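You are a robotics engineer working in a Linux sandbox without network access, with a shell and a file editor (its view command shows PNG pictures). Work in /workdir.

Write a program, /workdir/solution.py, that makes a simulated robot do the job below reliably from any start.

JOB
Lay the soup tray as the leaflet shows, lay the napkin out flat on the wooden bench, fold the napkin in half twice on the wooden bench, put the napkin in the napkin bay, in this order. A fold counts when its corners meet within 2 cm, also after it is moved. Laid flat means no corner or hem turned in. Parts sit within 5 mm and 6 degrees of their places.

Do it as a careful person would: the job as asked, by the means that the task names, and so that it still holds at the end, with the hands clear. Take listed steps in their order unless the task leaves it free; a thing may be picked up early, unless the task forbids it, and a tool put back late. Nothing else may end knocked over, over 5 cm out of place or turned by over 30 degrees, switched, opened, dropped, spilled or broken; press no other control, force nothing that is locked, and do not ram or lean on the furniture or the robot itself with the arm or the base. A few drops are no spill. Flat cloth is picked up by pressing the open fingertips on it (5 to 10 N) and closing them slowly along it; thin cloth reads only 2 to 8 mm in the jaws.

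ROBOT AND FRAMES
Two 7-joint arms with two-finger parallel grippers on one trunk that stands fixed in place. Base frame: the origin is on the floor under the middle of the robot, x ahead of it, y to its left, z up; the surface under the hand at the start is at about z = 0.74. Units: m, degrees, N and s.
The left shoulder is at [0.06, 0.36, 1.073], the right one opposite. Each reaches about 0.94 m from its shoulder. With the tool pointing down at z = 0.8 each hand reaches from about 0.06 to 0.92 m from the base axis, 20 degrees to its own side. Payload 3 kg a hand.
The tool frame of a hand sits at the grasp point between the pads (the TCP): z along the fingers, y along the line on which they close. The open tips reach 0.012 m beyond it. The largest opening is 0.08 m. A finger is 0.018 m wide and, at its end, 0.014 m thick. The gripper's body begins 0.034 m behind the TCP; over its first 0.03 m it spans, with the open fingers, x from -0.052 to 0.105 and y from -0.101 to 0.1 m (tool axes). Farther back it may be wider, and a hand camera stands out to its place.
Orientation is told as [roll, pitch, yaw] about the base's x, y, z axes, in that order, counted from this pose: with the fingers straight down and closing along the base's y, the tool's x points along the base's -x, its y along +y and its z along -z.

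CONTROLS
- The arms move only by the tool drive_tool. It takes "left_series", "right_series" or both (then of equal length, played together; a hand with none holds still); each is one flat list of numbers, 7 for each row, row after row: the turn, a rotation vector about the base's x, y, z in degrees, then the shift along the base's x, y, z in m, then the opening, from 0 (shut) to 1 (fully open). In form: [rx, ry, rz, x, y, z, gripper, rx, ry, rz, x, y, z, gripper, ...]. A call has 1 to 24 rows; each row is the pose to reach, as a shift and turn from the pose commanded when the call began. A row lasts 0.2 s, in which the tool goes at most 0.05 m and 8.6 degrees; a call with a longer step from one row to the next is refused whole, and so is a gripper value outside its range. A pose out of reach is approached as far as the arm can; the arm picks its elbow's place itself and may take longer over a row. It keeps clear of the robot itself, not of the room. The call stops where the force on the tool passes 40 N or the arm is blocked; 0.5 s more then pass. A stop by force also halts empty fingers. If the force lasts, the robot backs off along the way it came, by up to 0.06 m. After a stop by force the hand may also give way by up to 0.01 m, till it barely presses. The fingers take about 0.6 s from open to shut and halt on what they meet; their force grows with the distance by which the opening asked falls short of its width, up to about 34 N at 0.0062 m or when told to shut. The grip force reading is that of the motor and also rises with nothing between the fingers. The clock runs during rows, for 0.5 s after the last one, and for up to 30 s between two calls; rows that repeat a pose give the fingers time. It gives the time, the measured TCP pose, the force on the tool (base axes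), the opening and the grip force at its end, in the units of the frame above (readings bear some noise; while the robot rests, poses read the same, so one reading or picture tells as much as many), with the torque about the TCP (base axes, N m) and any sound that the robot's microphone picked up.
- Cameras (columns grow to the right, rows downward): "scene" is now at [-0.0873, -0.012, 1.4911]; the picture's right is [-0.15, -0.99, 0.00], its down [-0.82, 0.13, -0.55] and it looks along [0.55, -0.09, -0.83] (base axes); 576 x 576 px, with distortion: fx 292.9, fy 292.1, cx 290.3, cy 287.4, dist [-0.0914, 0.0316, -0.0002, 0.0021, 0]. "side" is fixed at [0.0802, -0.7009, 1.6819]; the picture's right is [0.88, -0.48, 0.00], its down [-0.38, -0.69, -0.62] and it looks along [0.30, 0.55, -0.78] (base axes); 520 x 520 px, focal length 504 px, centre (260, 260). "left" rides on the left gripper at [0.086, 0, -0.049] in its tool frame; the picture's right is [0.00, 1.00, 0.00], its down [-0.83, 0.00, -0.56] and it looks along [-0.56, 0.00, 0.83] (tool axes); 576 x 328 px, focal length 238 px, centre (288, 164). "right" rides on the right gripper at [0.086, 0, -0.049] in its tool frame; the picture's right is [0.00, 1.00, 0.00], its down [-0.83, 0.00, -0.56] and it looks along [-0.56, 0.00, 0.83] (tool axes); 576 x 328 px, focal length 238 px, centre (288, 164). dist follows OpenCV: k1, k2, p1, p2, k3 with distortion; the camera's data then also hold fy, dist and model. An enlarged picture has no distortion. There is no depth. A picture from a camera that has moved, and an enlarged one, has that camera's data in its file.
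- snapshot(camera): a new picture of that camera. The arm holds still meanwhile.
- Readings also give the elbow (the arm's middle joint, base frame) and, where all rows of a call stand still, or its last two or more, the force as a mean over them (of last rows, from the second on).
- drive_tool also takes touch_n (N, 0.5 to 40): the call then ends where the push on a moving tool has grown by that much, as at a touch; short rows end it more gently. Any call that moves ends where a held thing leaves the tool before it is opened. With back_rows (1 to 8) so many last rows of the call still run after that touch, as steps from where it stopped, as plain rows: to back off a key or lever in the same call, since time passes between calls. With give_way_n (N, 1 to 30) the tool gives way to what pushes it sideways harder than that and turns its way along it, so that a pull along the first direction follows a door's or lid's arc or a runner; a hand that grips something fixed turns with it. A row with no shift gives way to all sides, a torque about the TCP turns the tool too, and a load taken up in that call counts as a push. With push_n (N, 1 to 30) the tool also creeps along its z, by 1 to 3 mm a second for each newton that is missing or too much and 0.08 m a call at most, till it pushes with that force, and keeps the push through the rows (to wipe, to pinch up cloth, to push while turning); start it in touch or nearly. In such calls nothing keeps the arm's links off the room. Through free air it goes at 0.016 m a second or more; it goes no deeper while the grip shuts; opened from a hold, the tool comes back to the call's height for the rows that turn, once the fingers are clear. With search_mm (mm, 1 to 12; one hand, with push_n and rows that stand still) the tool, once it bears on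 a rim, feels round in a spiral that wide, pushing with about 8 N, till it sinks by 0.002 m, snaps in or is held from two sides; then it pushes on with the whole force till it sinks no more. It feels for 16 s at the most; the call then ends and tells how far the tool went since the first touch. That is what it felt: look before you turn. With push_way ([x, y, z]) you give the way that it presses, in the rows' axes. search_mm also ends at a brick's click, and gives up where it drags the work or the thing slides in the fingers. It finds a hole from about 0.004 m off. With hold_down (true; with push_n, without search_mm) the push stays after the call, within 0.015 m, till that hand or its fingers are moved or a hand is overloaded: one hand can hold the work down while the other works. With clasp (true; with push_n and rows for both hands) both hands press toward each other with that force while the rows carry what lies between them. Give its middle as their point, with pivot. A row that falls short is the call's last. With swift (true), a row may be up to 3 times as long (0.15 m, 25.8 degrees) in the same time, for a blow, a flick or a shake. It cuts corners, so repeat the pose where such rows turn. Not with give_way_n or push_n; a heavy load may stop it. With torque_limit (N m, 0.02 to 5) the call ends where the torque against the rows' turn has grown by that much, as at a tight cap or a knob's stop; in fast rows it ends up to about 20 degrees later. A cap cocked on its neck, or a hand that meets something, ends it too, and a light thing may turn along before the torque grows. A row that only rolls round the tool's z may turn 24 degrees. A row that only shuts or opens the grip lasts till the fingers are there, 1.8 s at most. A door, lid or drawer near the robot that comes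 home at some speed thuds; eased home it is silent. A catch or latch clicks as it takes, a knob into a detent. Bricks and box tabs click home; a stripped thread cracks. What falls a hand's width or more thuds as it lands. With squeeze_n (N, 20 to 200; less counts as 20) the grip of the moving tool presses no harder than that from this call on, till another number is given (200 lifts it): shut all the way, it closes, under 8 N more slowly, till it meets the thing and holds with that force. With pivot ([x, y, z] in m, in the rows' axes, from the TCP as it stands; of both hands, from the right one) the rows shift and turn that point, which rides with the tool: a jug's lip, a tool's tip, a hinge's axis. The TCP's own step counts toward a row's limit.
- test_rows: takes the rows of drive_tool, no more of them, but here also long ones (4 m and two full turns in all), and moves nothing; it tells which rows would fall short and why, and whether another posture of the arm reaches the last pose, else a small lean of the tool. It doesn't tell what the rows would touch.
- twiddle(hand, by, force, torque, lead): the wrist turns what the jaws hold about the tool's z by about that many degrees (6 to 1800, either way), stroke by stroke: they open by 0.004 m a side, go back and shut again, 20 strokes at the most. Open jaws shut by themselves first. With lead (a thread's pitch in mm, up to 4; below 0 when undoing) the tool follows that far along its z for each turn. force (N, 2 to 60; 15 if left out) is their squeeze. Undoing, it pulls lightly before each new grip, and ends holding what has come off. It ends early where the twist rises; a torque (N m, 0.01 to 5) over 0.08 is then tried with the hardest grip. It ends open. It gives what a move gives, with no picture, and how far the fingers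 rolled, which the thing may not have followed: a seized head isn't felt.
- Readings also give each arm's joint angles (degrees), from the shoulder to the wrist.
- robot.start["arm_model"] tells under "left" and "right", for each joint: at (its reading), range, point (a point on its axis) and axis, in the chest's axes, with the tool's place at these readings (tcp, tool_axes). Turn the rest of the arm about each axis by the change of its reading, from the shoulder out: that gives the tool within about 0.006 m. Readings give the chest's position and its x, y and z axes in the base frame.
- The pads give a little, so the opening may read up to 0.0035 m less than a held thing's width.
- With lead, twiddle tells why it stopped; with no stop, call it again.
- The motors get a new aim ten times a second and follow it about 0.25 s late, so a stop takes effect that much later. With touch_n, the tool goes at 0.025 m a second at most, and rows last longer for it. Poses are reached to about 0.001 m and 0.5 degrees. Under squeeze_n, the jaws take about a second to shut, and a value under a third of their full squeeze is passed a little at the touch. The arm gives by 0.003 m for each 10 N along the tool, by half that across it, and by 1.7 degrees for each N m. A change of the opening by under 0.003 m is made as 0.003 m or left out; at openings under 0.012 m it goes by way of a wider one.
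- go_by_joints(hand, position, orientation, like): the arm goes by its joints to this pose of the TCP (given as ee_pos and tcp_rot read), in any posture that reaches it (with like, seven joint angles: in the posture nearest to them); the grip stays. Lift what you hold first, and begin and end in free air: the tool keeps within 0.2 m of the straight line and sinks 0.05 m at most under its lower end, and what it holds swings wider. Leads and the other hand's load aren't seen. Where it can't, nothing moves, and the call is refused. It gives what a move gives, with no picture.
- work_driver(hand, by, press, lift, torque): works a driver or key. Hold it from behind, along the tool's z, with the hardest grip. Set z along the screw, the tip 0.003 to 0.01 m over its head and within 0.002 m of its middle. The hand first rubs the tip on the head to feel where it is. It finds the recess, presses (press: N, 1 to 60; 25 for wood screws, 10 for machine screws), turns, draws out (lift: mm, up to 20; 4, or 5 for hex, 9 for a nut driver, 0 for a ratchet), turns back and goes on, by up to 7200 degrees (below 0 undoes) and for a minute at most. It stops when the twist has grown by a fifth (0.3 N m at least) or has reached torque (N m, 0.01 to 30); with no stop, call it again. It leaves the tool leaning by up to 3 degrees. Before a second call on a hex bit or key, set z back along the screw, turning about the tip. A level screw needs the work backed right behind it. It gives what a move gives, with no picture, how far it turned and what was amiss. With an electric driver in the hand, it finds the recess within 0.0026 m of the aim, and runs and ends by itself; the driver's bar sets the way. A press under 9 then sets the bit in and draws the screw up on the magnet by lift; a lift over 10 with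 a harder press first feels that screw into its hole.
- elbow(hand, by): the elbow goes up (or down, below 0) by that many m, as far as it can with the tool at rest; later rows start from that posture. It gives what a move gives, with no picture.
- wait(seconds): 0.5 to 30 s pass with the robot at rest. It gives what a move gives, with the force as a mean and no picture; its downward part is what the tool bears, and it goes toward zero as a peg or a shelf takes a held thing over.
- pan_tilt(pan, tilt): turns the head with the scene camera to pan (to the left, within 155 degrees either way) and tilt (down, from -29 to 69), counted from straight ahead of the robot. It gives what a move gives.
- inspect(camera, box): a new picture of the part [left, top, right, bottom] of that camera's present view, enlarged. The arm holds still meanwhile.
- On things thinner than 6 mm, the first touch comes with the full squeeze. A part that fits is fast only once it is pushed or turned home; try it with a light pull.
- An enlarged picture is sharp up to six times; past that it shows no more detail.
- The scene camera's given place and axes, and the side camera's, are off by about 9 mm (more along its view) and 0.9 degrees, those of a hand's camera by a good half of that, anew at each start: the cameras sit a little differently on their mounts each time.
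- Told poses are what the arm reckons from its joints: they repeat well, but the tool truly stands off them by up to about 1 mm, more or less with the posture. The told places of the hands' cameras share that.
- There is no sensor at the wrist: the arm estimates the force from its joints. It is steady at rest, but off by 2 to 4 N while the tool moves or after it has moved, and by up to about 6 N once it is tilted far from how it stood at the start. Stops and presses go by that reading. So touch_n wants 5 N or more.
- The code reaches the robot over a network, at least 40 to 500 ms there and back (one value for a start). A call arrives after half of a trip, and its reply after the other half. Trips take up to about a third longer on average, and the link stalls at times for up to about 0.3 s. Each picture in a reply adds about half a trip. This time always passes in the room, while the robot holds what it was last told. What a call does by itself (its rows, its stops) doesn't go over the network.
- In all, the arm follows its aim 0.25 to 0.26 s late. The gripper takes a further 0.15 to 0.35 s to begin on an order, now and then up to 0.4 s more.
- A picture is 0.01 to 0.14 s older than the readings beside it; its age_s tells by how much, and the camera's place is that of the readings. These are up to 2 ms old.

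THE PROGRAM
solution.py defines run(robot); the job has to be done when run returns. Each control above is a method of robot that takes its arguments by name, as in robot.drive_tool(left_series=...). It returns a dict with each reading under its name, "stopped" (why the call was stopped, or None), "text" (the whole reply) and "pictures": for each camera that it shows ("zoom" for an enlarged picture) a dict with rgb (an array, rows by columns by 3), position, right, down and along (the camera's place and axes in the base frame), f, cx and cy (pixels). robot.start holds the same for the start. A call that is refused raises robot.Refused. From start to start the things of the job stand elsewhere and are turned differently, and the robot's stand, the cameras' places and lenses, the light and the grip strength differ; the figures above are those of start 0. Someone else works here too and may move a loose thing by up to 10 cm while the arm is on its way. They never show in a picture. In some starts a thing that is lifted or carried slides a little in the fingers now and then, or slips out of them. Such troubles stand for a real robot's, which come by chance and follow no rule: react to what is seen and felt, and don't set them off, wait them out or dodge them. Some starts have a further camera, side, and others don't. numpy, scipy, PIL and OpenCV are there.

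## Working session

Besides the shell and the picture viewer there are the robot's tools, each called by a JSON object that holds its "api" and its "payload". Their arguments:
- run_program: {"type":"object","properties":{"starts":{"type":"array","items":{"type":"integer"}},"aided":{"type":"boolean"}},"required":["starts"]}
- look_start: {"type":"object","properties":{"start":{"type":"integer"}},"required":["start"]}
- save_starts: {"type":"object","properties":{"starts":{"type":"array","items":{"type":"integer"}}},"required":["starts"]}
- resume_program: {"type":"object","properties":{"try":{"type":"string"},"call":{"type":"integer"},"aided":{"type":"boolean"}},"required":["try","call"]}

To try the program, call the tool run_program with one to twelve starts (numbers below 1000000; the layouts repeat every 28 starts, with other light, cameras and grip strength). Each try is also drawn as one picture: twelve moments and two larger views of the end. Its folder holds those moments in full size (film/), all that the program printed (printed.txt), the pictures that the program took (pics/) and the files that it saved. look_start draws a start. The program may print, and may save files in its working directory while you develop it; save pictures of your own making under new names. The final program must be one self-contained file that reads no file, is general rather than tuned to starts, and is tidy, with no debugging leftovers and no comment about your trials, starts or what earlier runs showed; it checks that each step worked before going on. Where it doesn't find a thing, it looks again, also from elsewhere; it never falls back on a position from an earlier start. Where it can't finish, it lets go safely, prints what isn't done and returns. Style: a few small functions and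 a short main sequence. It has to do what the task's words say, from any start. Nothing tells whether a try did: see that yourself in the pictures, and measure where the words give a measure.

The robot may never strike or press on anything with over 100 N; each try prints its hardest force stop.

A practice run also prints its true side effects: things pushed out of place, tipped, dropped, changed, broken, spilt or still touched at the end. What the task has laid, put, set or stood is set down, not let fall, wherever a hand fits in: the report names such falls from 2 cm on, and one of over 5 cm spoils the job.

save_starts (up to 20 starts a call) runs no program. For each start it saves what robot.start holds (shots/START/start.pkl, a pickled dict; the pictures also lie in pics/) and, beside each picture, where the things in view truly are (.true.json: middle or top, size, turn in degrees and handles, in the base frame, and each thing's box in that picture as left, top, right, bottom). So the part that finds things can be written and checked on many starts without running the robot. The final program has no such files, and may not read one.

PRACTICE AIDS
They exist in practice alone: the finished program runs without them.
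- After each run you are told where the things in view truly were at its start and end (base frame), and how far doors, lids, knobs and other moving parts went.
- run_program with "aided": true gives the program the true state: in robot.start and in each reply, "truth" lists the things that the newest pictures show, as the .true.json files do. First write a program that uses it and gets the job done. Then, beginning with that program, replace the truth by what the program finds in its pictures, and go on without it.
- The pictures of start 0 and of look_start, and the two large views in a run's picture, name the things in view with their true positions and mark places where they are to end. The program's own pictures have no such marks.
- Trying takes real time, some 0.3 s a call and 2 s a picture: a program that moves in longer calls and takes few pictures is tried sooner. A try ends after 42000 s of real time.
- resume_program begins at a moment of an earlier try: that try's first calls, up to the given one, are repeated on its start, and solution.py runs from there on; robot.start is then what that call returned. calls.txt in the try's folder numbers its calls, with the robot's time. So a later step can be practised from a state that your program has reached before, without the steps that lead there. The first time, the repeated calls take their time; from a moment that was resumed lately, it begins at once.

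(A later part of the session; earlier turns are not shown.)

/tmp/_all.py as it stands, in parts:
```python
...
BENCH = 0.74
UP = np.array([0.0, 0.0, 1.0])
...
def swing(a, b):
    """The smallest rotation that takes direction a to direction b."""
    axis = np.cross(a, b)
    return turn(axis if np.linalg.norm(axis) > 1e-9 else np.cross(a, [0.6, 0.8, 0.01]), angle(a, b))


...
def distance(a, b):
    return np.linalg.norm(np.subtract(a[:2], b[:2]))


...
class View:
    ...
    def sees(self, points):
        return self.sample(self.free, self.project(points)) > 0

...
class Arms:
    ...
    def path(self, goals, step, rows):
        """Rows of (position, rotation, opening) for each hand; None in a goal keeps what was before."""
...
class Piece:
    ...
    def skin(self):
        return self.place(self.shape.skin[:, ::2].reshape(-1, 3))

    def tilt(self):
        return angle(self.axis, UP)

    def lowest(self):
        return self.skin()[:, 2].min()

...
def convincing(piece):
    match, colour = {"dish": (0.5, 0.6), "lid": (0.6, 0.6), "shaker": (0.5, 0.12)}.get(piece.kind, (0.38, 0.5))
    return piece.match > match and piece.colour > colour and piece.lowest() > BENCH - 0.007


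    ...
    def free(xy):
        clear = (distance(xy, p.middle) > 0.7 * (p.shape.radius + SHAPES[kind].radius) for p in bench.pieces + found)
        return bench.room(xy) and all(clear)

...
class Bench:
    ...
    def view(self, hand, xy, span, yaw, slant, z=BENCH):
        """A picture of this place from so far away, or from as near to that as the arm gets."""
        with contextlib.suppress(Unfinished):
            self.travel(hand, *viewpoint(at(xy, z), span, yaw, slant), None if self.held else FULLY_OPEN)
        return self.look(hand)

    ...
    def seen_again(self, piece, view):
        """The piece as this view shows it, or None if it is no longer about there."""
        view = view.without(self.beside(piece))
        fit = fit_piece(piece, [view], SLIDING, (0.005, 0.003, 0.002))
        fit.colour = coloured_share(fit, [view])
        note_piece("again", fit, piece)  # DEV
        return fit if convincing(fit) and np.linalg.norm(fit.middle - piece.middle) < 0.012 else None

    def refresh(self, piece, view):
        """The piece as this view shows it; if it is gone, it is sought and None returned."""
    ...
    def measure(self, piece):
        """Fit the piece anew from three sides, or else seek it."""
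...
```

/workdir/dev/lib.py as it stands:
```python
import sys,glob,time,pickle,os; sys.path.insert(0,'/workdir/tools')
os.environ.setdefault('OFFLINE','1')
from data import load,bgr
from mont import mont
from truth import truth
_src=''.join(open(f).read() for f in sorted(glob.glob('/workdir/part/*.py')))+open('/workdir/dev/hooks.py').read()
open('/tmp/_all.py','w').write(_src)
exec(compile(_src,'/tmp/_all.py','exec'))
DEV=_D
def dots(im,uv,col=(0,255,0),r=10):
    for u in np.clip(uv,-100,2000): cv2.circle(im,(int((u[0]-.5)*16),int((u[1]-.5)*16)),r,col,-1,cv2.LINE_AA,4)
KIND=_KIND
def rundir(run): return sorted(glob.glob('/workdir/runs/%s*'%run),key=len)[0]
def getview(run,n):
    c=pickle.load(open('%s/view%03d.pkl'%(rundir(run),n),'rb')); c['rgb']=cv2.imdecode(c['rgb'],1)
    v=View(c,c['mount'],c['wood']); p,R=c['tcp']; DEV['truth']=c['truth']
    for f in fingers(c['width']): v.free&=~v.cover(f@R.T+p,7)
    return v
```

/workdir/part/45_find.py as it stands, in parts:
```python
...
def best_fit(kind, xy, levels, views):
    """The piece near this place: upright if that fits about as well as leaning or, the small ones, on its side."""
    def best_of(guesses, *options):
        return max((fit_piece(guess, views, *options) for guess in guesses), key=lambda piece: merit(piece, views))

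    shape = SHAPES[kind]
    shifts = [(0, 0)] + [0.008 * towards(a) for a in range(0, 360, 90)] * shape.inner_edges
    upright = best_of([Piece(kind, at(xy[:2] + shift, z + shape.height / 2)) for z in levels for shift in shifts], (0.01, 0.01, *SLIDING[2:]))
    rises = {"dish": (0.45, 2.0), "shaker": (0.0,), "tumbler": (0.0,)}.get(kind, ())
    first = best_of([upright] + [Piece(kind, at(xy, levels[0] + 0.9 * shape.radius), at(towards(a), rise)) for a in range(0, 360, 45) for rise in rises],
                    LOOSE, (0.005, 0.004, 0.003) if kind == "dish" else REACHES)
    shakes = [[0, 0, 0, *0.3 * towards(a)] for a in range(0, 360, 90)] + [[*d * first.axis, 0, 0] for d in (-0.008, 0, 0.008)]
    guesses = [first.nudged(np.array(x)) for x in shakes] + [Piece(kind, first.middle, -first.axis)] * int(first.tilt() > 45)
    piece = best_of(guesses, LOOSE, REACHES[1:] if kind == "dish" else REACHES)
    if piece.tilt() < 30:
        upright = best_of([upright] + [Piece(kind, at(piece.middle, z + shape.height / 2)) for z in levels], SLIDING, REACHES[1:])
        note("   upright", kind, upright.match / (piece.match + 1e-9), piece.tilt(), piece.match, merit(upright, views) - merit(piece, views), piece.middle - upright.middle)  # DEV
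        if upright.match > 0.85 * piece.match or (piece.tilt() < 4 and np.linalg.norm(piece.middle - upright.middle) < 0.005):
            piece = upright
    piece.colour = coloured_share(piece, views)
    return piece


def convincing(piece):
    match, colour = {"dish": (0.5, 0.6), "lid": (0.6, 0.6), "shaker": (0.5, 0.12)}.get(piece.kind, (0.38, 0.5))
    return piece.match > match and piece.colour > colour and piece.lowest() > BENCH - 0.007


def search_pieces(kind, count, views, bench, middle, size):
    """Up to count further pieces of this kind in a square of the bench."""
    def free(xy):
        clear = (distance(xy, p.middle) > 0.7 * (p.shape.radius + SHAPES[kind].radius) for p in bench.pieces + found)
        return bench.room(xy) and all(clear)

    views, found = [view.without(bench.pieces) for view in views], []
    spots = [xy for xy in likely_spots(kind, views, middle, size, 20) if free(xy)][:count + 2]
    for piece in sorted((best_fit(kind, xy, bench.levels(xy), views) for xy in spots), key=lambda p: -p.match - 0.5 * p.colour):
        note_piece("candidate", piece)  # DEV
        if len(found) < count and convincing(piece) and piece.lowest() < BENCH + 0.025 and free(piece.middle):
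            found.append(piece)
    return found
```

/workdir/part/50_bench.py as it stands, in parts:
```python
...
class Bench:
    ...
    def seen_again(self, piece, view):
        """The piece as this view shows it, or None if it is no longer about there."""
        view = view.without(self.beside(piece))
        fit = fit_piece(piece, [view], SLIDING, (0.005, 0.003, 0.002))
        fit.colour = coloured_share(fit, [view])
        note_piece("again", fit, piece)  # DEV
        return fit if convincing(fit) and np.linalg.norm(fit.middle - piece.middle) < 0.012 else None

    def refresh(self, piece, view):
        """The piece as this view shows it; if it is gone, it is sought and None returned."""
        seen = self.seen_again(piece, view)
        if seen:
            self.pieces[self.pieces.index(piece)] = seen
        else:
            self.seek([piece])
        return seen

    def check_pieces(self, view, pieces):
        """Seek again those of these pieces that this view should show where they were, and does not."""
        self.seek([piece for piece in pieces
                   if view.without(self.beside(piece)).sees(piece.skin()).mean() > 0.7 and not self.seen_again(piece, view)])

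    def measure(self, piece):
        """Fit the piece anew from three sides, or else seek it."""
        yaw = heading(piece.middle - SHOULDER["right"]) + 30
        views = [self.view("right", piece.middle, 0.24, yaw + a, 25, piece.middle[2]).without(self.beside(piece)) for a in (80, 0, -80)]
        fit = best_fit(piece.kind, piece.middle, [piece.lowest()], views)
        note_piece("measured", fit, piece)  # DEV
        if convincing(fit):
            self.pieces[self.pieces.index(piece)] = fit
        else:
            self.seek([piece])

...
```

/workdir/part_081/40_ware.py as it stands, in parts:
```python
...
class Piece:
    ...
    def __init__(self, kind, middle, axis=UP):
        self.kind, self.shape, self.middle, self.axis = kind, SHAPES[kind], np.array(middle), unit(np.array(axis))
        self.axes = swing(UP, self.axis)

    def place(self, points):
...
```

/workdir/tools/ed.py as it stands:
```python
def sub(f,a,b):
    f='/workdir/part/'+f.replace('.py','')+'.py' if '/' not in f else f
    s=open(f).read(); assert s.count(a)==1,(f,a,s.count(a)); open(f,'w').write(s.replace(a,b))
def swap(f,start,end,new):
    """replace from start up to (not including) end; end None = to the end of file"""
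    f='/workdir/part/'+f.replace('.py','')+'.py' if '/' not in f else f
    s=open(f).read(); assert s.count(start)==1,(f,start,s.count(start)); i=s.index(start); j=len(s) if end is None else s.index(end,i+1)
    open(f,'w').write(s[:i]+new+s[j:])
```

```bash
cd /workdir && cat part/82_spreading.py part/85_folding.py
```

```text
# ---------------------------------------------------------------- spreading the napkin

# A lay by two hands begins SWEEP behind its end, so that the lower hem is brushed along the bench.
SWEEP = DROP + 0.06


def sides_of(corners):
    return np.linalg.norm(np.roll(corners, -1, 0) - corners, axis=1)


def is_flat(sheet):
    """Whether the whole napkin shows, with all four corners out."""
    if sheet.share < 0.9:
        return False
    corners = sheet.corners(90)
    gaps = np.linalg.norm(corners[:, None] - sheet.outline, axis=2).min(1)
    note("flat?", sheet.share, sides_of(corners), gaps, sheet.hems().mean())  # DEV
    return sheet.share > 0.955 and sides_of(corners).min() > 0.95 * SIDE and gaps.max() < 0.011 and sheet.hems().mean() > 0.8


def snug(sheet, hold):
    """The hold, moved across its line till each hand is at the edge of the cloth."""
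    depths, inward = np.arange(-0.012, 0.03, 0.001), -towards(hold.way)
    left, right = (xy + depths[sheet.sample(sheet.mask, xy + depths[:, None] * inward).argmax()] * inward for xy in hold.ends.values())
    return Hold((left + right) / 2, hold.line + (heading(left - right) - hold.line + 180) % 360 - 180, hold.side, distance(left, right) / 2)


def choose_hold(bench, sheet, failed, last):
    """The best hold on one hem: wide, at corners, and rather not on the hem that was held last.

    Returns it and the ways, counted from its line, that the corners in it face; or None.
    """
    relief, points, count = bench.relief(), sheet.outline.copy(), len(sheet.outline)
    is_tip = np.zeros(count, bool)
    for k, point in sheet.tips().items():
        points[np.arange(k - 2, k + 3) % count], is_tip[np.arange(k - 2, k + 3) % count] = point, True
    first, steps = (index.ravel() for index in np.mgrid[0:count, 36:min(count // 2, 82) + 1])
    final = (first + steps) % count
    a, b = points[first], points[final]
    chords, along = np.linalg.norm(b - a, axis=1), unit(b - a)
    inward = along[:, ::-1] * [-1, 1]
    sums = np.cumsum(np.tile(np.maximum(sheet.hems(), 0.65 * sheet.grain()), 2))
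    score = ramp((sums[first + steps - 5] - sums[first + 5]) / (steps - 10), 0.35, 0.9)
    score *= (0.004 * steps < 1.04 * chords) & (chords < 1.03 * SIDE)
    for end, index, way in ((a, first, 1), (b, final, -1)):
        score *= (unit(points[(index + 6 * way) % count] - end) * way * along).sum(1) > 0.93
        for depth in (0.012, PLEAT + FOOT + 0.008):
            score *= sheet.sample(sheet.mask, end + 0.008 * way * along + depth * inward) > 0
    score *= chords + 0.07 * is_tip[first] * (is_tip[final] | (along @ towards(68) > 0)) + 0.07 * is_tip[final]
    if last is not None:
        score *= np.where(inward @ towards(last.way) < -0.8, 0.55, 1)
    for hold in failed:
        score *= (np.linalg.norm((a + b) / 2 - hold.middle, axis=1) > 0.025) | (abs(chords / 2 - INSET - hold.half) > 0.02)
    best, seen = (0.035, None), set()
    for k in np.argsort(-score)[:np.count_nonzero(score)]:
        if score[k] > best[0] and (key := (first[k] // 3, final[k] // 3)) not in seen:
            seen.add(key)
            hold = Hold.between(a[k], b[k], INSET)
            if is_free(bench, relief, np.array([a[k], b[k]]), 0.005) and (value := score[k] * (1 - hold_effort(relief, hold) / 16)) > best[0]:
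                best = value, (snug(sheet, hold), [90 + 90 * side * hold.side for side, index in ((-1, first[k]), (1, final[k])) if is_tip[index]])
    note("choice", best[0], best[1] and (str(best[1][0]), best[1][1], hold_effort(relief, best[1][0])), is_tip.sum() // 5)  # DEV
    return best[1]


def plan_lay(relief, squares, hold, corners):
    """Where this hold is to end, so that the hem wanted next is within reach: that at a held corner, if only one is held."""
    options, wide = [], hold.half > 0.12
    places = [(np.cos(np.radians(corners[0])), 0), (0, 5), (-1, 8)] if len(corners) == 1 else [(0, 0), (-1, 3)]
    for hems in squares:
        for way, (cost, hem, halving) in hems.items():
            folding = min(halving, hems[(way + 90) % 360][2] + 6)
            beside = min(hems[round(hem.line + a) % 360][0] for a in corners or (0, 180))
            later = 0.25 * min(hems[(way + 180) % 360][0], 12) + 0.5 * min(folding, 20) if wide else 0.6 * min(beside, 16)
            for shift, extra in places[:1 if wide else 3] if hem.side == hold.side and cost < 25 else ():
                end = hold.to(hem.middle + shift * (hem.half - hold.half) * towards(hem.line), hem.line)
                options.append((hold_effort(relief, end) + hang_effort(end, -SWEEP) + later + extra, end))
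    require(options, "there is no room on the bench for the napkin")
    note("ends", [(str(e), c) for c, e in [min(options, key=lambda option: option[0])]])  # DEV
    return min(options, key=lambda option: option[0])[1]


def lay_by_two(bench, squares, hold, corners):
    """Lift the napkin by its hem and draw it out on the bench. Returns where that hem lies now."""
    arms, end = bench.arms, plan_lay(bench.relief(), squares, hold, corners)
    if len(corners) == 2 and hold.half > 0.125:
        hover(bench, hold.wider(-0.025).astride(0.08), GAPE)
        hold = aim_at_corners(bench, hold)
        end = hold.to(end.middle, end.line)
    else:
        hover(bench, hold.astride(0.045), GAPE)
    take(arms, hold, towards(hold.way))
    carry(arms, hold, end, -SWEEP, HANG)
    end = draw_taut(arms, end, -SWEEP)
    slope = [(0.015 - SWEEP, DROP - 0.005)] + [(-0.015 - 1.05 * (z - 0.02), z) for z in np.linspace(DROP - 0.02, 0.05, 4)]
    require(not arms.go(*(end.poses(*step) for step in slope), step=0.035), "the napkin could not be drawn out")
    set_down(arms, end)
    return end


def plan_kite(bench):
    """The place and the way to which one hand best draws the napkin, so that both can then take a hem beside its head."""
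    def cost(kite):
        head, way = kite
        right, left = head - 0.28 * towards(way + np.array([20, -20])).T
        hems = [Hold.between(right, head, 0.03), Hold.between(head, left, 0.03)]
        return sum(min(hold_effort(relief, hem), 20) for hem in hems) + effort(relief, {"left": fingertips(head, 0.01, tool(way - 90))})

    relief, shape = bench.relief(), np.array([(0.03, 0), (-0.25, 0.11), (-0.25, -0.11), (-0.33, -0.08), (-0.39, 0)])
    kites = [(np.array([x, bench.left - y]), way) for x in np.arange(0.5, 0.8, 0.03) for y in np.arange(0.05, 0.3, 0.03) for way in range(30, 90, 10)]
    kites = [(head, way) for head, way in kites if is_free(bench, relief, on_tray([*head, way], shape), 0.01)]
    require(kites, "there is no room on the bench for the napkin")
    note("kite", min(kites, key=cost), min(map(cost, kites)))  # DEV
    return min(kites, key=cost)


def choose_pinch(bench, sheet, shunned):
    """The left hand's pose for a pinch at a corner of the cloth, or else at its edge; rather not at the shunned places."""
    def cost(option):
        xy, extra, pose = option
        return effort(relief, {"left": pose}) + extra - 10 * distance(xy, sheet.middle) + sum(8 * ramp(distance(xy, p), 0.16, 0.04) for p in shunned)

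    relief, tips, options = bench.relief(), sheet.tips(), []
    for k in [*tips, *range(0, len(sheet.outline), 6)]:
        xy = sheet.outline[k] + 0.028 * sheet.inward[k]
        if sheet.sample(sheet.mask, xy + 0.012 * towards(np.arange(0, 360, 60)).T).all() and xy[0] > bench.front + 0.03 and xy[1] < bench.left - 0.03:
            z, bearing = 0.016 + 0.008 * bench.is_on_tray(xy), heading(xy - SHOULDER["left"][:2])
            options += [(xy, 4 * (k not in tips) + abs(lean) / 20, fingertips(xy, z, tool(bearing + yaw, lean)))
                        for yaw, lean in ((0, 0), (-60, 0), (-120, 0), (60, 0), (0, -12), (0, -20), (-170, 20), (-170, 30))]
    require(options, "the napkin lies where it cannot be picked up")
    note("by one", min(map(cost, options)), min(options, key=cost)[:2])  # DEV
    return min(options, key=cost)[2]


def lay_by_one(bench, pose, head, way):
    """Lift the napkin with the left hand and draw it out along way, up to the place for its head."""
    arms, length = bench.arms, 0.39
    hover(bench, {"left": pose}, 0.04)
    pinch(arms, ["left"], np.zeros(2))
    middle = head - length / 2 * towards(way)
    lift = [(pose[0] + 0.1 * UP, pose[1]), (at(pose[0][:2] + 0.3 * (middle - pose[0][:2]), BENCH + length + 0.05), pose[1])]
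    slope = [fingertips(head - z * towards(way), z, tool(way - 90)) for z in (length + 0.02, 0.3, 0.2, 0.1, 0.008)]
    stopped = arms.go(*({"left": eased("left", *step)} for step in lift + slope[:1]), step=0.04, hold=2)
    require(not stopped and not arms.go(*({"left": eased("left", *step)} for step in slope[1:]), step=0.04), "the napkin could not be carried")
    press(arms, ["left"])
    work_fingers(arms, ["left"], 0.04, np.zeros(2))


def spread(bench, squares, near):
    """Lay the napkin out again and again, each time by a longer stretch of hem, till it lies flat.

    Returns it and the hold on the hem that was laid last, if any.
    """
    (head, way), holds, shunned, last, most, stalled = plan_kite(bench), [], [], None, 0, 0
    for _ in range(40):
        sheet = look_at_napkin(bench, near)
        if is_flat(sheet) and min(hold_effort(bench.relief(), hold) for hold in creases(sheet.corners(90))) < 14:
            return sheet, last
        require(_D["sim"] < _D.get("limit", 1e9), "out of practice time")  # DEV
        most, stalled = (sheet.share, 0) if sheet.share > most + 0.05 else (most, stalled + (not holds))
        choice = choose_hold(bench, sheet, holds[:-2], last) if stalled < (9 if sheet.share > 0.8 else 4) else None
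        try:
            if choice:
                holds.append(choice[0])
                end = lay_by_two(bench, squares, *choice)
                holds, shunned, last, near = [], [], end, end.middle - SIDE / 2 * towards(end.way)
            else:
                pose = choose_pinch(bench, sheet, shunned)
                shunned.append(pose[0])
                lay_by_one(bench, pose, head, way)
                holds, shunned, last, near, most = [], [head], None, head - 0.16 * towards(way), 0
        except Unfinished as trouble:
            note("TROUBLE", trouble)  # DEV
            near = sheet.middle
        withdraw(bench)
    raise Unfinished("the napkin could not be laid flat")


# ---------------------------------------------------------------- folding the napkin

# A folded napkin is taken by its faces where it juts out over the bench's left edge, ASIDE from its corners.
JUT, ASIDE = 0.025, 0.055
KNOB = dict(aside=0.045)  # DEV
# The way of the fold from hanging free to lying: how far it is from its end, how high, and how far the hands lean.
DRAPE = [(0.16, 0.17, 0), (0.145, 0.13, 0), (0.075, 0.085, 20), (0, 0.035, 38)]


def drape(end):
    return [end.poses(PLEAT + FOOT - back, z, tilt) for back, z, tilt in DRAPE]


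def plan_fold(bench, corners, last):
    """The middle line by which the flat napkin is best taken, rather the one that halves the hem held last, and where it is to end."""
    def cost(end):
        middle = end.middle - SIDE / 4 * towards(end.way)
        is_clear = is_free(bench, relief, on_tray([*middle, end.way], box((-0.09, -0.155, 0), (0.085, 0.155, 0), 0.03)), 0.008)
        sliding = effort(relief, {"left": fingertips(middle + 0.08 * towards(end.line), 0.014, tool(0))})
        return (max(awkwardness(relief, poses) for poses in drape(end)) + crossing(end, PLEAT + FOOT) / 2 + sliding
                + abs(end.line - 90) / 4 + 8 * (bench.left - middle[1]) + 100 * (not is_clear))

    relief, holds = bench.relief(), creases(corners)
    hold = min(holds, key=lambda hold: hold_effort(relief, hold) + (6 * (towards(hold.line) @ towards(last.line)) ** 2 if last else 0))
    ends = [Hold((x, bench.left - y), line, side, hold.half) for x in np.arange(0.42, 0.68, 0.02) for y in np.arange(0.17, 0.33, 0.03)
            for line in (70, 80, 90) for side in (-1, 1)]
    end = min(ends, key=cost)
    note("fold 1", str(hold), hold_effort(relief, hold), str(end), cost(end), "last", str(last))  # DEV
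    return next(other for other in holds if other.side == end.side and abs(other.line - hold.line) < 1), end


def fold_once(bench, sheet, last):
    """Lift the flat napkin by its middle line and lay it down with both halves together.

    Returns the strip and the way that its open edge faces.
    """
    arms, (hold, end) = bench.arms, plan_fold(bench, sheet.corners(90), last)
    hover(bench, hold.astride(0.045), GAPE)
    take(arms, hold, np.zeros(2))
    carry(arms, hold, end, PLEAT + FOOT - DRAPE[0][0], DRAPE[0][1])
    stopped = arms.go(*drape(end)[1:], step=0.02, hold=1)
    require(not stopped and holding(arms) == list(HANDS), "the napkin could not be laid down folded")
    let_slip(bench, {hand: position - 0.03 * rotation[:, 2] for hand, (position, rotation) in drape(end)[-1].items()})
    strip = look_at_napkin(bench, end.middle - SIDE / 4 * towards(end.way), 0.3)
    note("strip", sides_of(strip.corners(end.line)), strip.share)  # DEV
    note_fold(1)  # DEV
    require(np.all(abs(sides_of(strip.corners(end.line)) - [SIDE, SIDE / 2, SIDE, SIDE / 2]) < 0.014), "the first fold is not even")
    return strip, end.way + 180


def slide(bench, start, end, spin, yaw=0):
    """Press the open left fingertips on the napkin and draw it along, turning it by spin."""
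    arms = bench.arms
    hover(bench, {"left": fingertips(start, 0.014 + 0.01 * bench.is_on_tray(start), tool(yaw - spin / 2))}, 0.05)
    press(arms, ["left"])
    z = arms.pose("left")[0][2]
    arms.go({"left": (at(end, z), tool(yaw + spin / 2))}, rows=int(max(distance(start, end) / 0.012, abs(spin) / 4)) + 1, hold=2, push_n=7)
    withdraw(bench)


def bring_to_edge(bench, sheet, way):
    """Slide the napkin till its side that faces way juts out. Returns its corners, those of that side first and as if level."""
    corners = sheet.corners(way + 90)
    lengths = sides_of(corners)[[3, 1], None]
    for _ in range(6):
        along = unit((corners[:2] - corners[:1:-1]).sum(0))
        corners[:2] = corners[:1:-1] + lengths * along
        front, spin = corners[:2].mean(0), (270 - heading(along)) % 360 - 180
        note("edge", front[1] - bench.left, spin, corners)  # DEV
        if abs(front[1] - bench.left - JUT) < 0.005 and abs(spin) < 7:
            return corners
        start = front - 0.07 * along
        end = np.array([np.clip(start[0], 0.53, 0.6), bench.left + JUT - 0.07])
        slide(bench, start, end, spin)
        corners = look_at_napkin(bench, end + [0, 0.07 - lengths.mean() / 2], 0.2 + lengths.mean() / 2.3).corners(180)
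    raise Unfinished("the napkin could not be brought to the bench's edge")


def take_by_faces(bench, corners, side, aside):
    """Grip the drooping side from below and above, near its far (side 1) or near corner. Returns where the fingertips are."""
    arms, along = bench.arms, unit((corners[:2] - corners[:1:-1]).sum(0))
    way, xy = heading(along), corners[int(side < 0)] + side * aside * unit(corners[1] - corners[0])
    xy += along * (bench.left + 0.0025 - xy[1]) / along[1]

    def jaws(out, z, opening):
        return {"left": (*fingertips(xy + (out - opening / 4) * along, z + 0.433 * opening, tool(way - 90), way, 60), opening)}

    bench.travel("left", *jaws(0.08, 0.07, 0.07)["left"])
    require(not arms.go(jaws(0.06, -0.034, 0.07), jaws(0, -0.034, 0.07), step=0.03, hold=1), "the hand cannot get to the bench's edge")
    arms.go(jaws(0, -0.002, 0.04), jaws(0, 0, 0.008), rows=4)
    arms.shut(["left"])
    note_snap(arms, "face", None, ["left"])  # DEV
    require(holding(arms) == ["left"], "the fingers missed the napkin")
    return xy


def let_slip(bench, away):
    """Open the fingers wide under the napkin's edge and draw each hand away to its position."""
    bench.arms.go({hand: (None, None, GAPE) for hand in away}, rows=4, hold=2)
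    note_cloth(bench.arms, "open")  # DEV
    bench.arms.go({hand: (position,) for hand, position in away.items()}, step=0.012, hold=1)
    withdraw(bench)


def fold_again(bench, strip, side):
    """Take the strip's left end by its faces and roll it over onto its right end."""
    arms, corners = bench.arms, bring_to_edge(bench, strip, 90)
    start, back = take_by_faces(bench, corners, side, ASIDE), unit((corners[:1:-1] - corners[:2]).sum(0))
    way, end = heading(back), 2 * (corners.mean(0) - start) @ back - 0.002
    arc = [fingertips(start + run * back, z, tool(way + 90), way, tilt) for run, z, tilt in (
        (0.01, 0.02, -56), (0.04, 0.05, -25), (0.09, 0.07, 10), (0.14, 0.07, 35), (0.2, 0.055, 40), (end, 0.035, 40))]
    note("arc", bench.relief().crowding(hand_points(GAPE) @ arc[-1][1].T + arc[-1][0]))  # DEV
    stopped = arms.go(*({"left": pose} for pose in arc), step=0.02, hold=1)
    note_snap(arms, "turned", None, ["left"])  # DEV
    require(not stopped and holding(arms) == ["left"], "the napkin could not be turned over")
    let_slip(bench, {"left": arc[-1][0] - 0.03 * arc[-1][1][:, 2]})
    quarter = look_at_napkin(bench, corners.mean(0) + SIDE / 4 * back, 0.26)
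    note("quarter", sides_of(quarter.corners(90)), quarter.share)  # DEV
    note_fold(2)  # DEV
    require(np.all(abs(sides_of(quarter.corners(90)) - SIDE / 2) < 0.017), "the second fold is not even")
    return quarter


def plan_bay(bench, hang, aside):
    """The poses that lay the napkin into the bay and leave it; it hangs so far below the fingers, so far to one side."""
    def poses(way, yaw, tilt):
        end = on_tray(bench.tray, BAY) + (hang - SIDE / 4 - 0.016) * towards(way) + 0.75 * aside * towards(yaw)
        steps = [(-hang + 0.005, 0.27), (-hang + 0.005, hang + 0.02), (-hang + 0.012, hang - 0.005), (-hang / 2 + 0.01, hang / 2 + 0.012),
                 (0, 0.025 + max(tilt, 0) / 2000), (0.045, 0.055)]
        return [fingertips(end + run * towards(way), z + FLOOR - BENCH, tool(yaw), way, tilt) for run, z in steps]

    def cost(option):
        way = poses(*option)
        strained = max(strain("left", *pose) for pose in way[1:])
        crowding = max(relief.crowding(hand_points(GAPE) @ rotation.T + position) for position, rotation in way[2:])
        return crowding + 1.5 * strained ** 2 + 40 * max(strained - 0.9, 0) + (40 - option[2]) / 8

    relief = bench.relief()
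    options = [(way, way + a, tilt) for way in bench.tray[2] + np.arange(0, 360, 90) for a in (-90, 90) for tilt in (40, 33, 26, 18, 10, 0, -12)]
    note("bay", min(options, key=cost), min(map(cost, options)))  # DEV
    return poses(*min(options, key=cost))


def put_in_bay(bench, quarter, side):
    """Take the folded napkin by its faces next to its corners, and lay it into the bay."""
    arms, corners = bench.arms, bring_to_edge(bench, quarter, 90 - 90 * side)
    bench.follow_tray("left", bench.view("left", bench.tray, 0.34, heading(at(bench.tray, 0) - SHOULDER["left"]), 10))
    start = take_by_faces(bench, corners, side, KNOB["aside"])
    way = heading((corners[:2] - corners[:1:-1]).sum(0))
    poses = plan_bay(bench, (start - corners[2:].mean(0)) @ towards(way), (start - corners.mean(0)) @ towards(way - 90))
    lift = [fingertips(start - back * towards(way), z, tool(way - 90), way, tilt) for back, z, tilt in ((0.005, 0.03, 50), (0.08, 0.12, 15), (0.12, 0.27, 0))]
    arms.go(*({"left": pose} for pose in lift), step=0.025)
    bench.travel("left", *eased("left", *poses[0]))
    note_cloth(arms, "over bay")  # DEV
    stopped = arms.go({"left": poses[1]}, step=0.035, hold=3) or arms.go(*({"left": pose} for pose in poses[2:-1]), step=0.015, hold=1)
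    note_snap(arms, "in bay", None, ["left"])  # DEV
    require(not stopped and holding(arms) == ["left"], "the napkin could not be carried")
    let_slip(bench, {"left": poses[-1][0]})


def settle_in_bay(bench):
    """See that the napkin lies folded within the bay; slide it in where it rests on a wall."""
    middle, relief = on_tray(bench.tray, BAY), bench.relief()
    for _ in range(4):
        sheet = look_at_napkin(bench, middle, 0.26)
        corners, reach = sheet.corners(bench.tray[2]), abs(in_tray(bench.tray, sheet.outline) - BAY).max()
        note("laid", sides_of(corners), reach)  # DEV
        note_fold(3)  # DEV
        note_quarter(bench, corners)  # DEV
        require(reach < 0.15 and 0.11 < sides_of(corners).min() and sides_of(corners).max() < 0.175, "the napkin did not come to lie well in its bay")
        if reach < 0.106:
            return
        yaw = min(range(-120, 61, 15), key=lambda yaw: sum(effort(relief, {"left": fingertips(xy, 0.012, tool(yaw))}) for xy in (middle, sheet.middle)))
        spin = (bench.tray[2] - heading(corners[1] - corners[0] + corners[2] - corners[3]) + 180) % 360 - 180
        slide(bench, corners.mean(0), middle, spin, yaw)
    raise Unfinished("the napkin is not in its bay")


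def serve_napkin(bench):
    """Spread, fold and put away the napkin; whatever does not come out well is begun anew."""
    squares, near = survey(bench), (0.8, bench.left - 0.2)
    bench.travel("right", *STANDBY)
    for _ in range(6):
        sheet, last = spread(bench, squares, near)
        note_fold(0)  # DEV
        try:
            strip, way = fold_once(bench, sheet, last)
            side = np.sign(towards(way)[0])
            bench.rest("right")
            put_in_bay(bench, fold_again(bench, strip, side), side)
            settle_in_bay(bench)
            return bench.rest("left")
        except Unfinished as trouble:
            note("TROUBLE", trouble)  # DEV
            withdraw(bench)
            near = sheet.middle
    raise Unfinished("the napkin could not be folded evenly")
```

```bash
cd /workdir && time timeout 550 python dev/t34.py dish 081 2>&1 | tail -40
```

```text
081_start10 13 S  | t25: t32 e2.7 m0.62 c0.70 | t23: t29 e1.8 m0.70 c0.68 [r0.81 t29 dm-0.16 dz6.7]
081_start14 61 M  | t0: t0 e0.9 m0.66 c0.61 [r0.97 t1 dm-0.02 dz-1.0]
081_start14 89 M  | t0: t0 e0.7 m0.65 c0.61 [r0.93 t1 dm-0.05 dz-1.2]
081_start16 59 M  | t0: t0 e0.3 m0.60 c0.59 [r0.96 t3 dm-0.02 dz-0.3]
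081_start19 13 S  | t25: t26 e0.6 m0.84 c0.68 [r0.42 t26 dm-0.49 dz5.6]
081_start19 53 M  | t0: t0 e0.5 m0.66 c0.64 [r0.97 t1 dm-0.02 dz-1.0]
081_start19 79 M  | t0: t0 e0.7 m0.65 c0.65 [r0.95 t1 dm-0.04 dz-1.0]
081_start2 13 S  | t24: t25 e1.0 m0.74 c0.70 [r0.68 t25 dm-0.25 dz6.9]
081_start2 64 M  | t0: t0 e0.7 m0.69 c0.65 [r0.94 t2 dm-0.05 dz1.0]
081_start23 13 S  | t0: t0 e3.3 m0.63 c0.71 [r0.95 t3 dm-0.04 dz-1.7] | t22: t26 e2.7 m0.72 c0.69 [r0.67 t26 dm-0.24 dz5.5]
081_start6 50 M  | t11: t0 e3.5 m0.50 c0.59 [r0.88 t14 dm-0.09 dz1.4]
081_start9 64 M  | t0: t0 e1.0 m0.63 c0.59 [r0.98 t2 dm-0.01 dz-0.8]
081_start9 88 M  | t0: t0 e0.9 m0.62 c0.59 [r0.97 t1 dm-0.01 dz-0.6]
081_start9 91 M  | t0: t0 e0.6 m0.65 c0.65 [r0.95 t2 dm-0.03 dz-0.5]
real	0m19.079s
user	0m19.042s
sys	0m0.126s
```

```bash
cd /workdir && for k in shaker tumbler lid bowl; do echo == $k; timeout 250 python dev/t34.py $k 081 2>&1 | tail -12; done
```

```text
== shaker
081_start6 13 S  | t0: t0 e3.2 m0.62 c0.36 [r1.00 t0 dm-0.00 dz-1.0]
== tumbler
081_start16 13 S  | t0: t0 e5.0 m0.51 c0.87 [r0.82 t2 dm-0.11 dz2.5]
== lid
081_start14 58 M  | t0: t0 e56.1 m0.27 c0.57 [r0.89 t7 dm-0.03 dz-2.3]
081_start14 86 M  | t0: t0 e56.1 m0.27 c0.56 [r0.90 t9 dm-0.03 dz-2.3]
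081_start16 56 M  | t0: t0 e56.0 m0.31 c0.60 [r0.91 t14 dm-0.03 dz-0.2]
081_start17 56 M  | t0: t0 e56.1 m0.25 c0.56 [r0.94 t13 dm-0.02 dz0.2]
081_start23 56 M  | t0: t0 e56.0 m0.28 c0.59 [r0.93 t11 dm-0.02 dz-1.2]
081_start4 53 M  | t0: t0 e56.0 m0.28 c0.59 [r0.90 t12 dm-0.03 dz-1.3]
081_start6 106 M  | t0: t0 e56.0 m0.31 c0.61 [r0.98 t14 dm-0.01 dz-1.5]
081_start9 61 M  | t0: t0 e56.0 m0.28 c0.58 [r0.91 t11 dm-0.03 dz-1.7]
081_start9 85 M  | t0: t0 e56.0 m0.27 c0.58 [r0.89 t7 dm-0.03 dz-4.3]
== bowl
081_start10 13 S  | t13: t14 e1.8 m0.76 c0.90 [r0.48 t14 dm-0.40 dz6.7]
081_start16 28 M  | t0: t0 e1.6 m0.66 c0.91 [r0.96 t1 dm-0.02 dz0.4]
081_start17 28 M  | t0: t0 e1.1 m0.63 c0.79 [r0.94 t2 dm-0.04 dz0.2]
081_start18 13 S  | t11: t12 e0.6 m0.72 c0.90 [r0.57 t12 dm-0.31 dz4.8]
081_start23 13 S  | t0: t0 e2.7 m0.70 c0.92 [r0.92 t2 dm-0.06 dz0.4]
081_start23 28 M  | t0: t0 e1.6 m0.67 c0.88 [r1.00 t0 dm0.00 dz0.0]
081_start6 39 M  | t0: t0 e1.9 m0.64 c0.87 [r0.97 t1 dm-0.02 dz0.2]
081_start9 28 M  | t0: t0 e2.2 m0.66 c0.90 [r0.99 t1 dm-0.01 dz0.2]
```

```bash
cd /workdir && timeout 550 python dev/t32.py sa 081 2>&1 | tail -30
```

```text
081_start10 edges 0.230 0.592 dish e2 t33/25 m0.61 missing {}
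081_start14 edges 0.280 0.541 missing {}
081_start16 edges 0.280 0.642 missing {}
081_start17 edges 0.228 0.591 missing {}
081_start18 edges 0.228 0.592 missing {}
081_start19 edges 0.280 0.493 missing {}
081_start2 edges 0.282 0.591 missing {}
081_start23 edges 0.278 0.543 dish e3 t0/0 m0.63 missing {}
081_start4 edges 0.230 0.592 missing {}
081_start6 edges 0.232 0.592 shaker e3 t0/0 m0.61 missing {}
081_start8 edges 0.280 0.543 missing {}
081_start9 edges 0.232 0.541 missing {}
('bowl', 'again') 46 m [0.23 0.52 0.55 0.75] c [0.61 0.66 0.73 0.92] false []
('bowl', 'candidate') 12 m [0.66 0.67 0.68 0.71] c [0.89 0.89 0.9  0.91] false [(np.float64(0.16), 0.52), (np.float64(0.17), 0.36), (np.float64(0.12), 0.44)]
('coaster', 'candidate') 12 m [0.48 0.49 0.5  0.57] c [0.67 0.7  0.77 0.85] false [(np.float64(0.45), 0.15), (np.float64(0.3), 0.41), (np.float64(0.39), 0.21)]
('dish', 'again') 266 m [0.01 0.41 0.5  0.7 ] c [-0.09  0.53  0.58  0.72] false []
('dish', 'candidate') 36 m [0.57 0.58 0.61 0.74] c [0.68 0.68 0.69 0.72] false [(np.float64(0.53), 0.46), (np.float64(0.54), 0.43), (np.float64(0.44), 0.39)]
('lid', 'again') 86 m [0.4  0.52 0.63 0.86] c [0.64 0.67 0.72 0.82] false []
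('lid', 'candidate') 12 m [0.8  0.82 0.84 0.94] c [0.84 0.84 0.84 0.89] false [(np.float64(0.74), 0.92), (np.float64(0.73), 0.93), (np.float64(0.71), 0.92)]
('shaker', 'candidate') 15 m [0.51 0.53 0.59 0.69] c [0.22 0.23 0.25 0.36] false [(np.float64(0.46), 0.22), (np.float64(0.34), 0.45), (np.float64(0.45), 0.17)]
('stand', 'candidate') 12 m [0.59 0.59 0.59 0.69] c [0.91 0.91 0.92 0.97] false [(np.float64(0.25), 0.94), (np.float64(0.22), 0.95), (np.float64(0.18), 0.99)]
('tumbler', 'candidate') 24 m [0.48 0.48 0.52 0.6 ] c [0.8  0.81 0.81 0.85] false [(np.float64(0.39), 0.42), (np.float64(0.29), 0.3), (np.float64(0.36), 0.11)]
```

```bash
cd /workdir && cat > /tmp/e1.py <<'EOF'
import sys; sys.path.insert(0,'/workdir/tools')
from ed import *
sub('45_find','if upright.match > 0.85 * piece.match or','if upright.match > (0.91 if kind == "dish" else 0.85) * piece.match or')
swap('45_find','def convincing(piece):','def search_pieces','''def convincing(piece, expected=False):
    """Whether edges and colour bear the piece out; it takes less where the piece was expected."""
    least = {"dish": (0.5, 0.55), "lid": (0.5, 0.6), "shaker": (0.5, 0.12)}.get(piece.kind, (0.38, 0.5))
    return np.all([piece.match, piece.colour] > np.multiply(least, 0.65 if expected else 1)) and piece.lowest() > BENCH - 0.007


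''')
sub('45_find','''        if len(found) < count and convincing(piece) and piece.lowest() < BENCH + 0.025 and free(piece.middle):
''','''        seen_twice = sum(view.sees(piece.skin()).mean() > 0.3 for view in views) > 1
        if len(found) < count and seen_twice and convincing(piece) and piece.lowest() < BENCH + 0.025 and free(piece.middle):
''')
sub('40_ware','''        self.axes = swing(UP, self.axis)
''','''        self.axes, self.measured = swing(UP, self.axis), False
''')
sub('50_bench','return fit if convincing(fit) and np.linalg','return fit if convincing(fit, expected=True) and np.linalg')
swap('50_bench','    def refresh(','    def check_pieces','''    def refresh(self, piece, view):
        """The piece as this view shows it. If that leaves doubt, it is measured or sought, and None is returned."""
        seen = self.seen_again(piece, view)
        if seen and (piece.measured or (convincing(seen) and distance(seen.middle, piece.middle) < 0.004 and piece.tilt() < 1)):
            self.pieces[self.pieces.index(piece)] = seen
            return seen
        return self.measure(piece)

''')
sub('50_bench','''        if convincing(fit):
            self.pieces[self.pieces.index(piece)] = fit
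''','''        if convincing(fit, expected=distance(fit.middle, piece.middle) < 0.006):
            self.pieces[self.pieces.index(piece)], fit.measured = fit, True
''')
EOF
python /tmp/e1.py && grep -h "set down" runs/081*/log.txt | awk '{print $3,$4}' | sort -k1,1 -k2,2g | awk '{a[$1]=a[$1]" "$2} END{for(k in a) print k, a[k]}' | cut -c1-420; grep -n "set down\|measured\|again dish" runs/081_start6/log.txt | sed -n 1,60p | cut -c1-170
```

```text
tumbler  -0.0007011 -0.0006861 -0.0002147 -0.0001929 -9.562e-05 -7.584e-05 1.971e-05 0.0002955 0.0003885 0.0003937
stand  -0.0003766 -0.0002186 -0.0001741 -0.0001638 -9.018e-05 3.162e-05 0.0001019 0.0001051 0.000119 0.0001746 0.000217
coaster  -0.0003886 -0.0003641 -0.000181 -0.0001695 -8.897e-05 -8.236e-05 -7.658e-05 1.593e-05 9.534e-05 0.000104 0.0004052
dish  -0.001809 -0.001782 -0.001508 -0.000439 -0.0004205 -0.0003953 -0.0003228 -0.0003188 -0.0003117 -0.0002917 -0.0002187 -0.0002046 -0.0001964 -0.0001388 -0.0001008 -8.78e-05 -8.263e-05 -3.929e-05 -2.403e-06 2.421e-05 9.643e-05 0.0001008 0.0001041 0.0001062 0.0001062 0.0001237 0.0001863 0.000312 0.0005076 0.001 0.001049
lid  -0.0004137 -0.0003422 -0.0002884 -0.0002285 -0.0001793 -0.0001732 -0.0001633 -0.0001318 3.146e-05 9.279e-05 0.0002058
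napkin  could
bowl  0.0003226 0.0003786 0.0004935 0.0005155 0.0005461 0.0006516 0.0006903 0.0007221 0.001196 0.001286 0.004762
shaker  -0.0001301 2.323e-06 7.714e-05 0.0001774 0.0001847 0.0001945 0.0002691 0.0002752 0.0002753 0.0007752
84:  again dish [0.427 -0.5528 0.7669] tilt 0.0 m 0.70 c 0.86 (moved [-1.7 -1.8 -0]) true err [-2 -0.8 -0.1] tilt 0
85:  again dish [0.2242 -0.1806 0.7643] tilt 55.5 m 0.51 c 0.61 (moved [-4.1 0.1 0]) true err [-338.8 232.4 -2.7] tilt 0
86:  again dish [0.2259 -0.2463 0.7667] tilt 60.0 m 0.53 c 0.57 (moved [-4.5 -0.3 0]) true err [-203.1 305.7 -0.3] tilt 0
114:set down coaster -0.0003886 [0.0006 0.0002 -0.0004]
125:  again dish [0.2284 -0.1807 0.7643] tilt 55.5 m 0.02 c 0.03 (moved [0.1 0.1 0]) true err [-334.6 232.3 -2.7] tilt 0
172:set down stand -9.018e-05 [-0.0003 -0.0002 -0.0001]
182:  again dish [0.4294 -0.553 0.7669] tilt 0.0 m 0.70 c 0.83 (moved [0.7 -2 -0]) true err [0.4 -1 -0.1] tilt 0
199:set down bowl 0.004762 [0.0011 -0.0001 0.0048]
209:  measured bowl [0.3621 -0.1671 0.7815] tilt 0.0 m 0.63 c 0.87 (moved [1.4 -1.4 -0]) true err [1.1 0.9 -0.5] tilt 0
214:  again dish [0.4283 -0.5519 0.7669] tilt 0.0 m 0.83 c 0.90 (moved [-0.4 -0.9 -0]) true err [-0.7 0.1 -0.1] tilt 0
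215:  again dish [0.5694 -0.4128 0.7588] tilt 4.3 m 0.80 c 0.85 (moved [-2.6 4 0]) true err [6.4 0.2 -8.2] tilt 0
216:  again dish [0.5412 -0.5485 0.7669] tilt 0.0 m 0.74 c 0.86 (moved [-0.2 -1.2 -0]) true err [0.2 -1.5 -0.1] tilt 0
233:set down lid -0.0001318 [0.0005 0.0006 -0.0001]
243:  again dish [0.4275 -0.5507 0.7669] tilt 0.0 m 0.96 c 0.89 (moved [-1.2 0.2 -0]) true err [-1.5 1.3 -0.1] tilt 0
244:  again dish [0.5639 -0.413 0.7588] tilt 4.3 m 0.82 c 0.93 (moved [-8.2 3.9 0]) true err [0.9 0 -8.2] tilt 0
245:  again dish [0.54 -0.5466 0.7669] tilt 0.0 m 0.80 c 0.88 (moved [-1.4 0.6 -0]) true err [-1 0.4 -0.1] tilt 0
249:  again dish [0.5699 -0.4123 0.7588] tilt 4.3 m 0.54 c 0.75 (moved [-2.1 4.6 0]) true err [6.9 0.7 -8.2] tilt 0
262:set down dish -0.001782 [-0.0001 0.0005 -0.0018]
267:  again dish [0.5676 0.0319 0.763] tilt 0.0 m 0.36 c 0.64 (moved [0.8 1.2 0]) true err [1.6 4.9 -3] tilt 11
275:  measured dish [0.5673 0.0283 0.763] tilt 0.0 m 0.49 c 0.66 (moved [0.6 -2.4 -0]) true err [1.3 1.3 -3] tilt 11
291:  again dish [0.567 0.0278 0.7628] tilt 14.0 m 0.39 c 0.62 (moved [-2.9 0.8 0]) true err [1 0.8 -3.2] tilt 11
307:  again dish [0.5688 0.0271 0.7633] tilt 13.5 m 0.28 c 0.63 (moved [-0.8 0.3 0]) true err [2.8 0.1 -2.7] tilt 11
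323:  again dish [0.5699 0.0266 0.7634] tilt 14.5 m 0.32 c 0.64 (moved [0.3 0.2 0]) true err [3.9 -0.4 -2.6] tilt 11
339:  again dish [0.5685 0.0264 0.7631] tilt 14.1 m 0.31 c 0.62 (moved [-0.7 -0.1 0]) true err [2.5 -0.6 -2.9] tilt 11
355:  again dish [0.5671 0.0252 0.7634] tilt 15.6 m 0.39 c 0.63 (moved [-0.7 -0.7 0]) true err [1.1 -1.8 -2.6] tilt 11
371:  again dish [0.5662 0.0276 0.7629] tilt 11.1 m 0.46 c 0.59 (moved [-3.1 0.4 0]) true err [0.2 0.6 -3.1] tilt 11
397:  again dish [0.4292 -0.5506 0.7669] tilt 0.0 m 0.78 c 0.91 (moved [0.5 0.3 -0]) true err [0.2 1.4 -0.1] tilt 0
398:  again dish [0.5412 -0.5471 0.7669] tilt 0.0 m 0.84 c 0.90 (moved [-0.2 0.2 -0]) true err [0.2 -0.1 -0.1] tilt 0
402:  again dish [0.5403 -0.5465 0.767] tilt 0.0 m 0.86 c 0.91 (moved [-1.1 0.7 0]) true err [-0.7 0.5 -0] tilt 0
415:set down dish -3.929e-05 [-0.0001 0.0002 -0]
420:  again dish [0.5586 -0.0432 0.763] tilt 0.0 m 0.63 c 0.73 (moved [0.7 0.1 0]) true err [0.6 -0.2 0] tilt 0
423:  again dish [0.4293 -0.5513 0.7669] tilt 0.0 m 0.82 c 0.91 (moved [0.6 -0.4 -0]) true err [0.3 0.7 -0.1] tilt 0
427:  again dish [0.429 -0.5511 0.767] tilt 0.0 m 0.84 c 0.90 (moved [0.3 -0.1 0]) true err [0 0.9 -0] tilt 0
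440:set down dish -0.000439 [0.0004 -0.0005 -0.0004]
445:  again dish [0.5497 -0.1188 0.763] tilt 0.0 m 0.70 c 0.84 (moved [0.5 -0.6 0]) true err [0.7 0.2 0] tilt 0
466:set down shaker 0.0002753 [0.0006 0.0001 0.0003]
491:set down tumbler 0.0003885 [0.0004 0.0009 0.0004]
508:  measured lid [0.3612 -0.1674 0.8275] tilt 0.0 m 0.55 c 0.75 (moved [-0.3 -1 -0]) true err [1.2 -0.4 0.5] tilt 0
```

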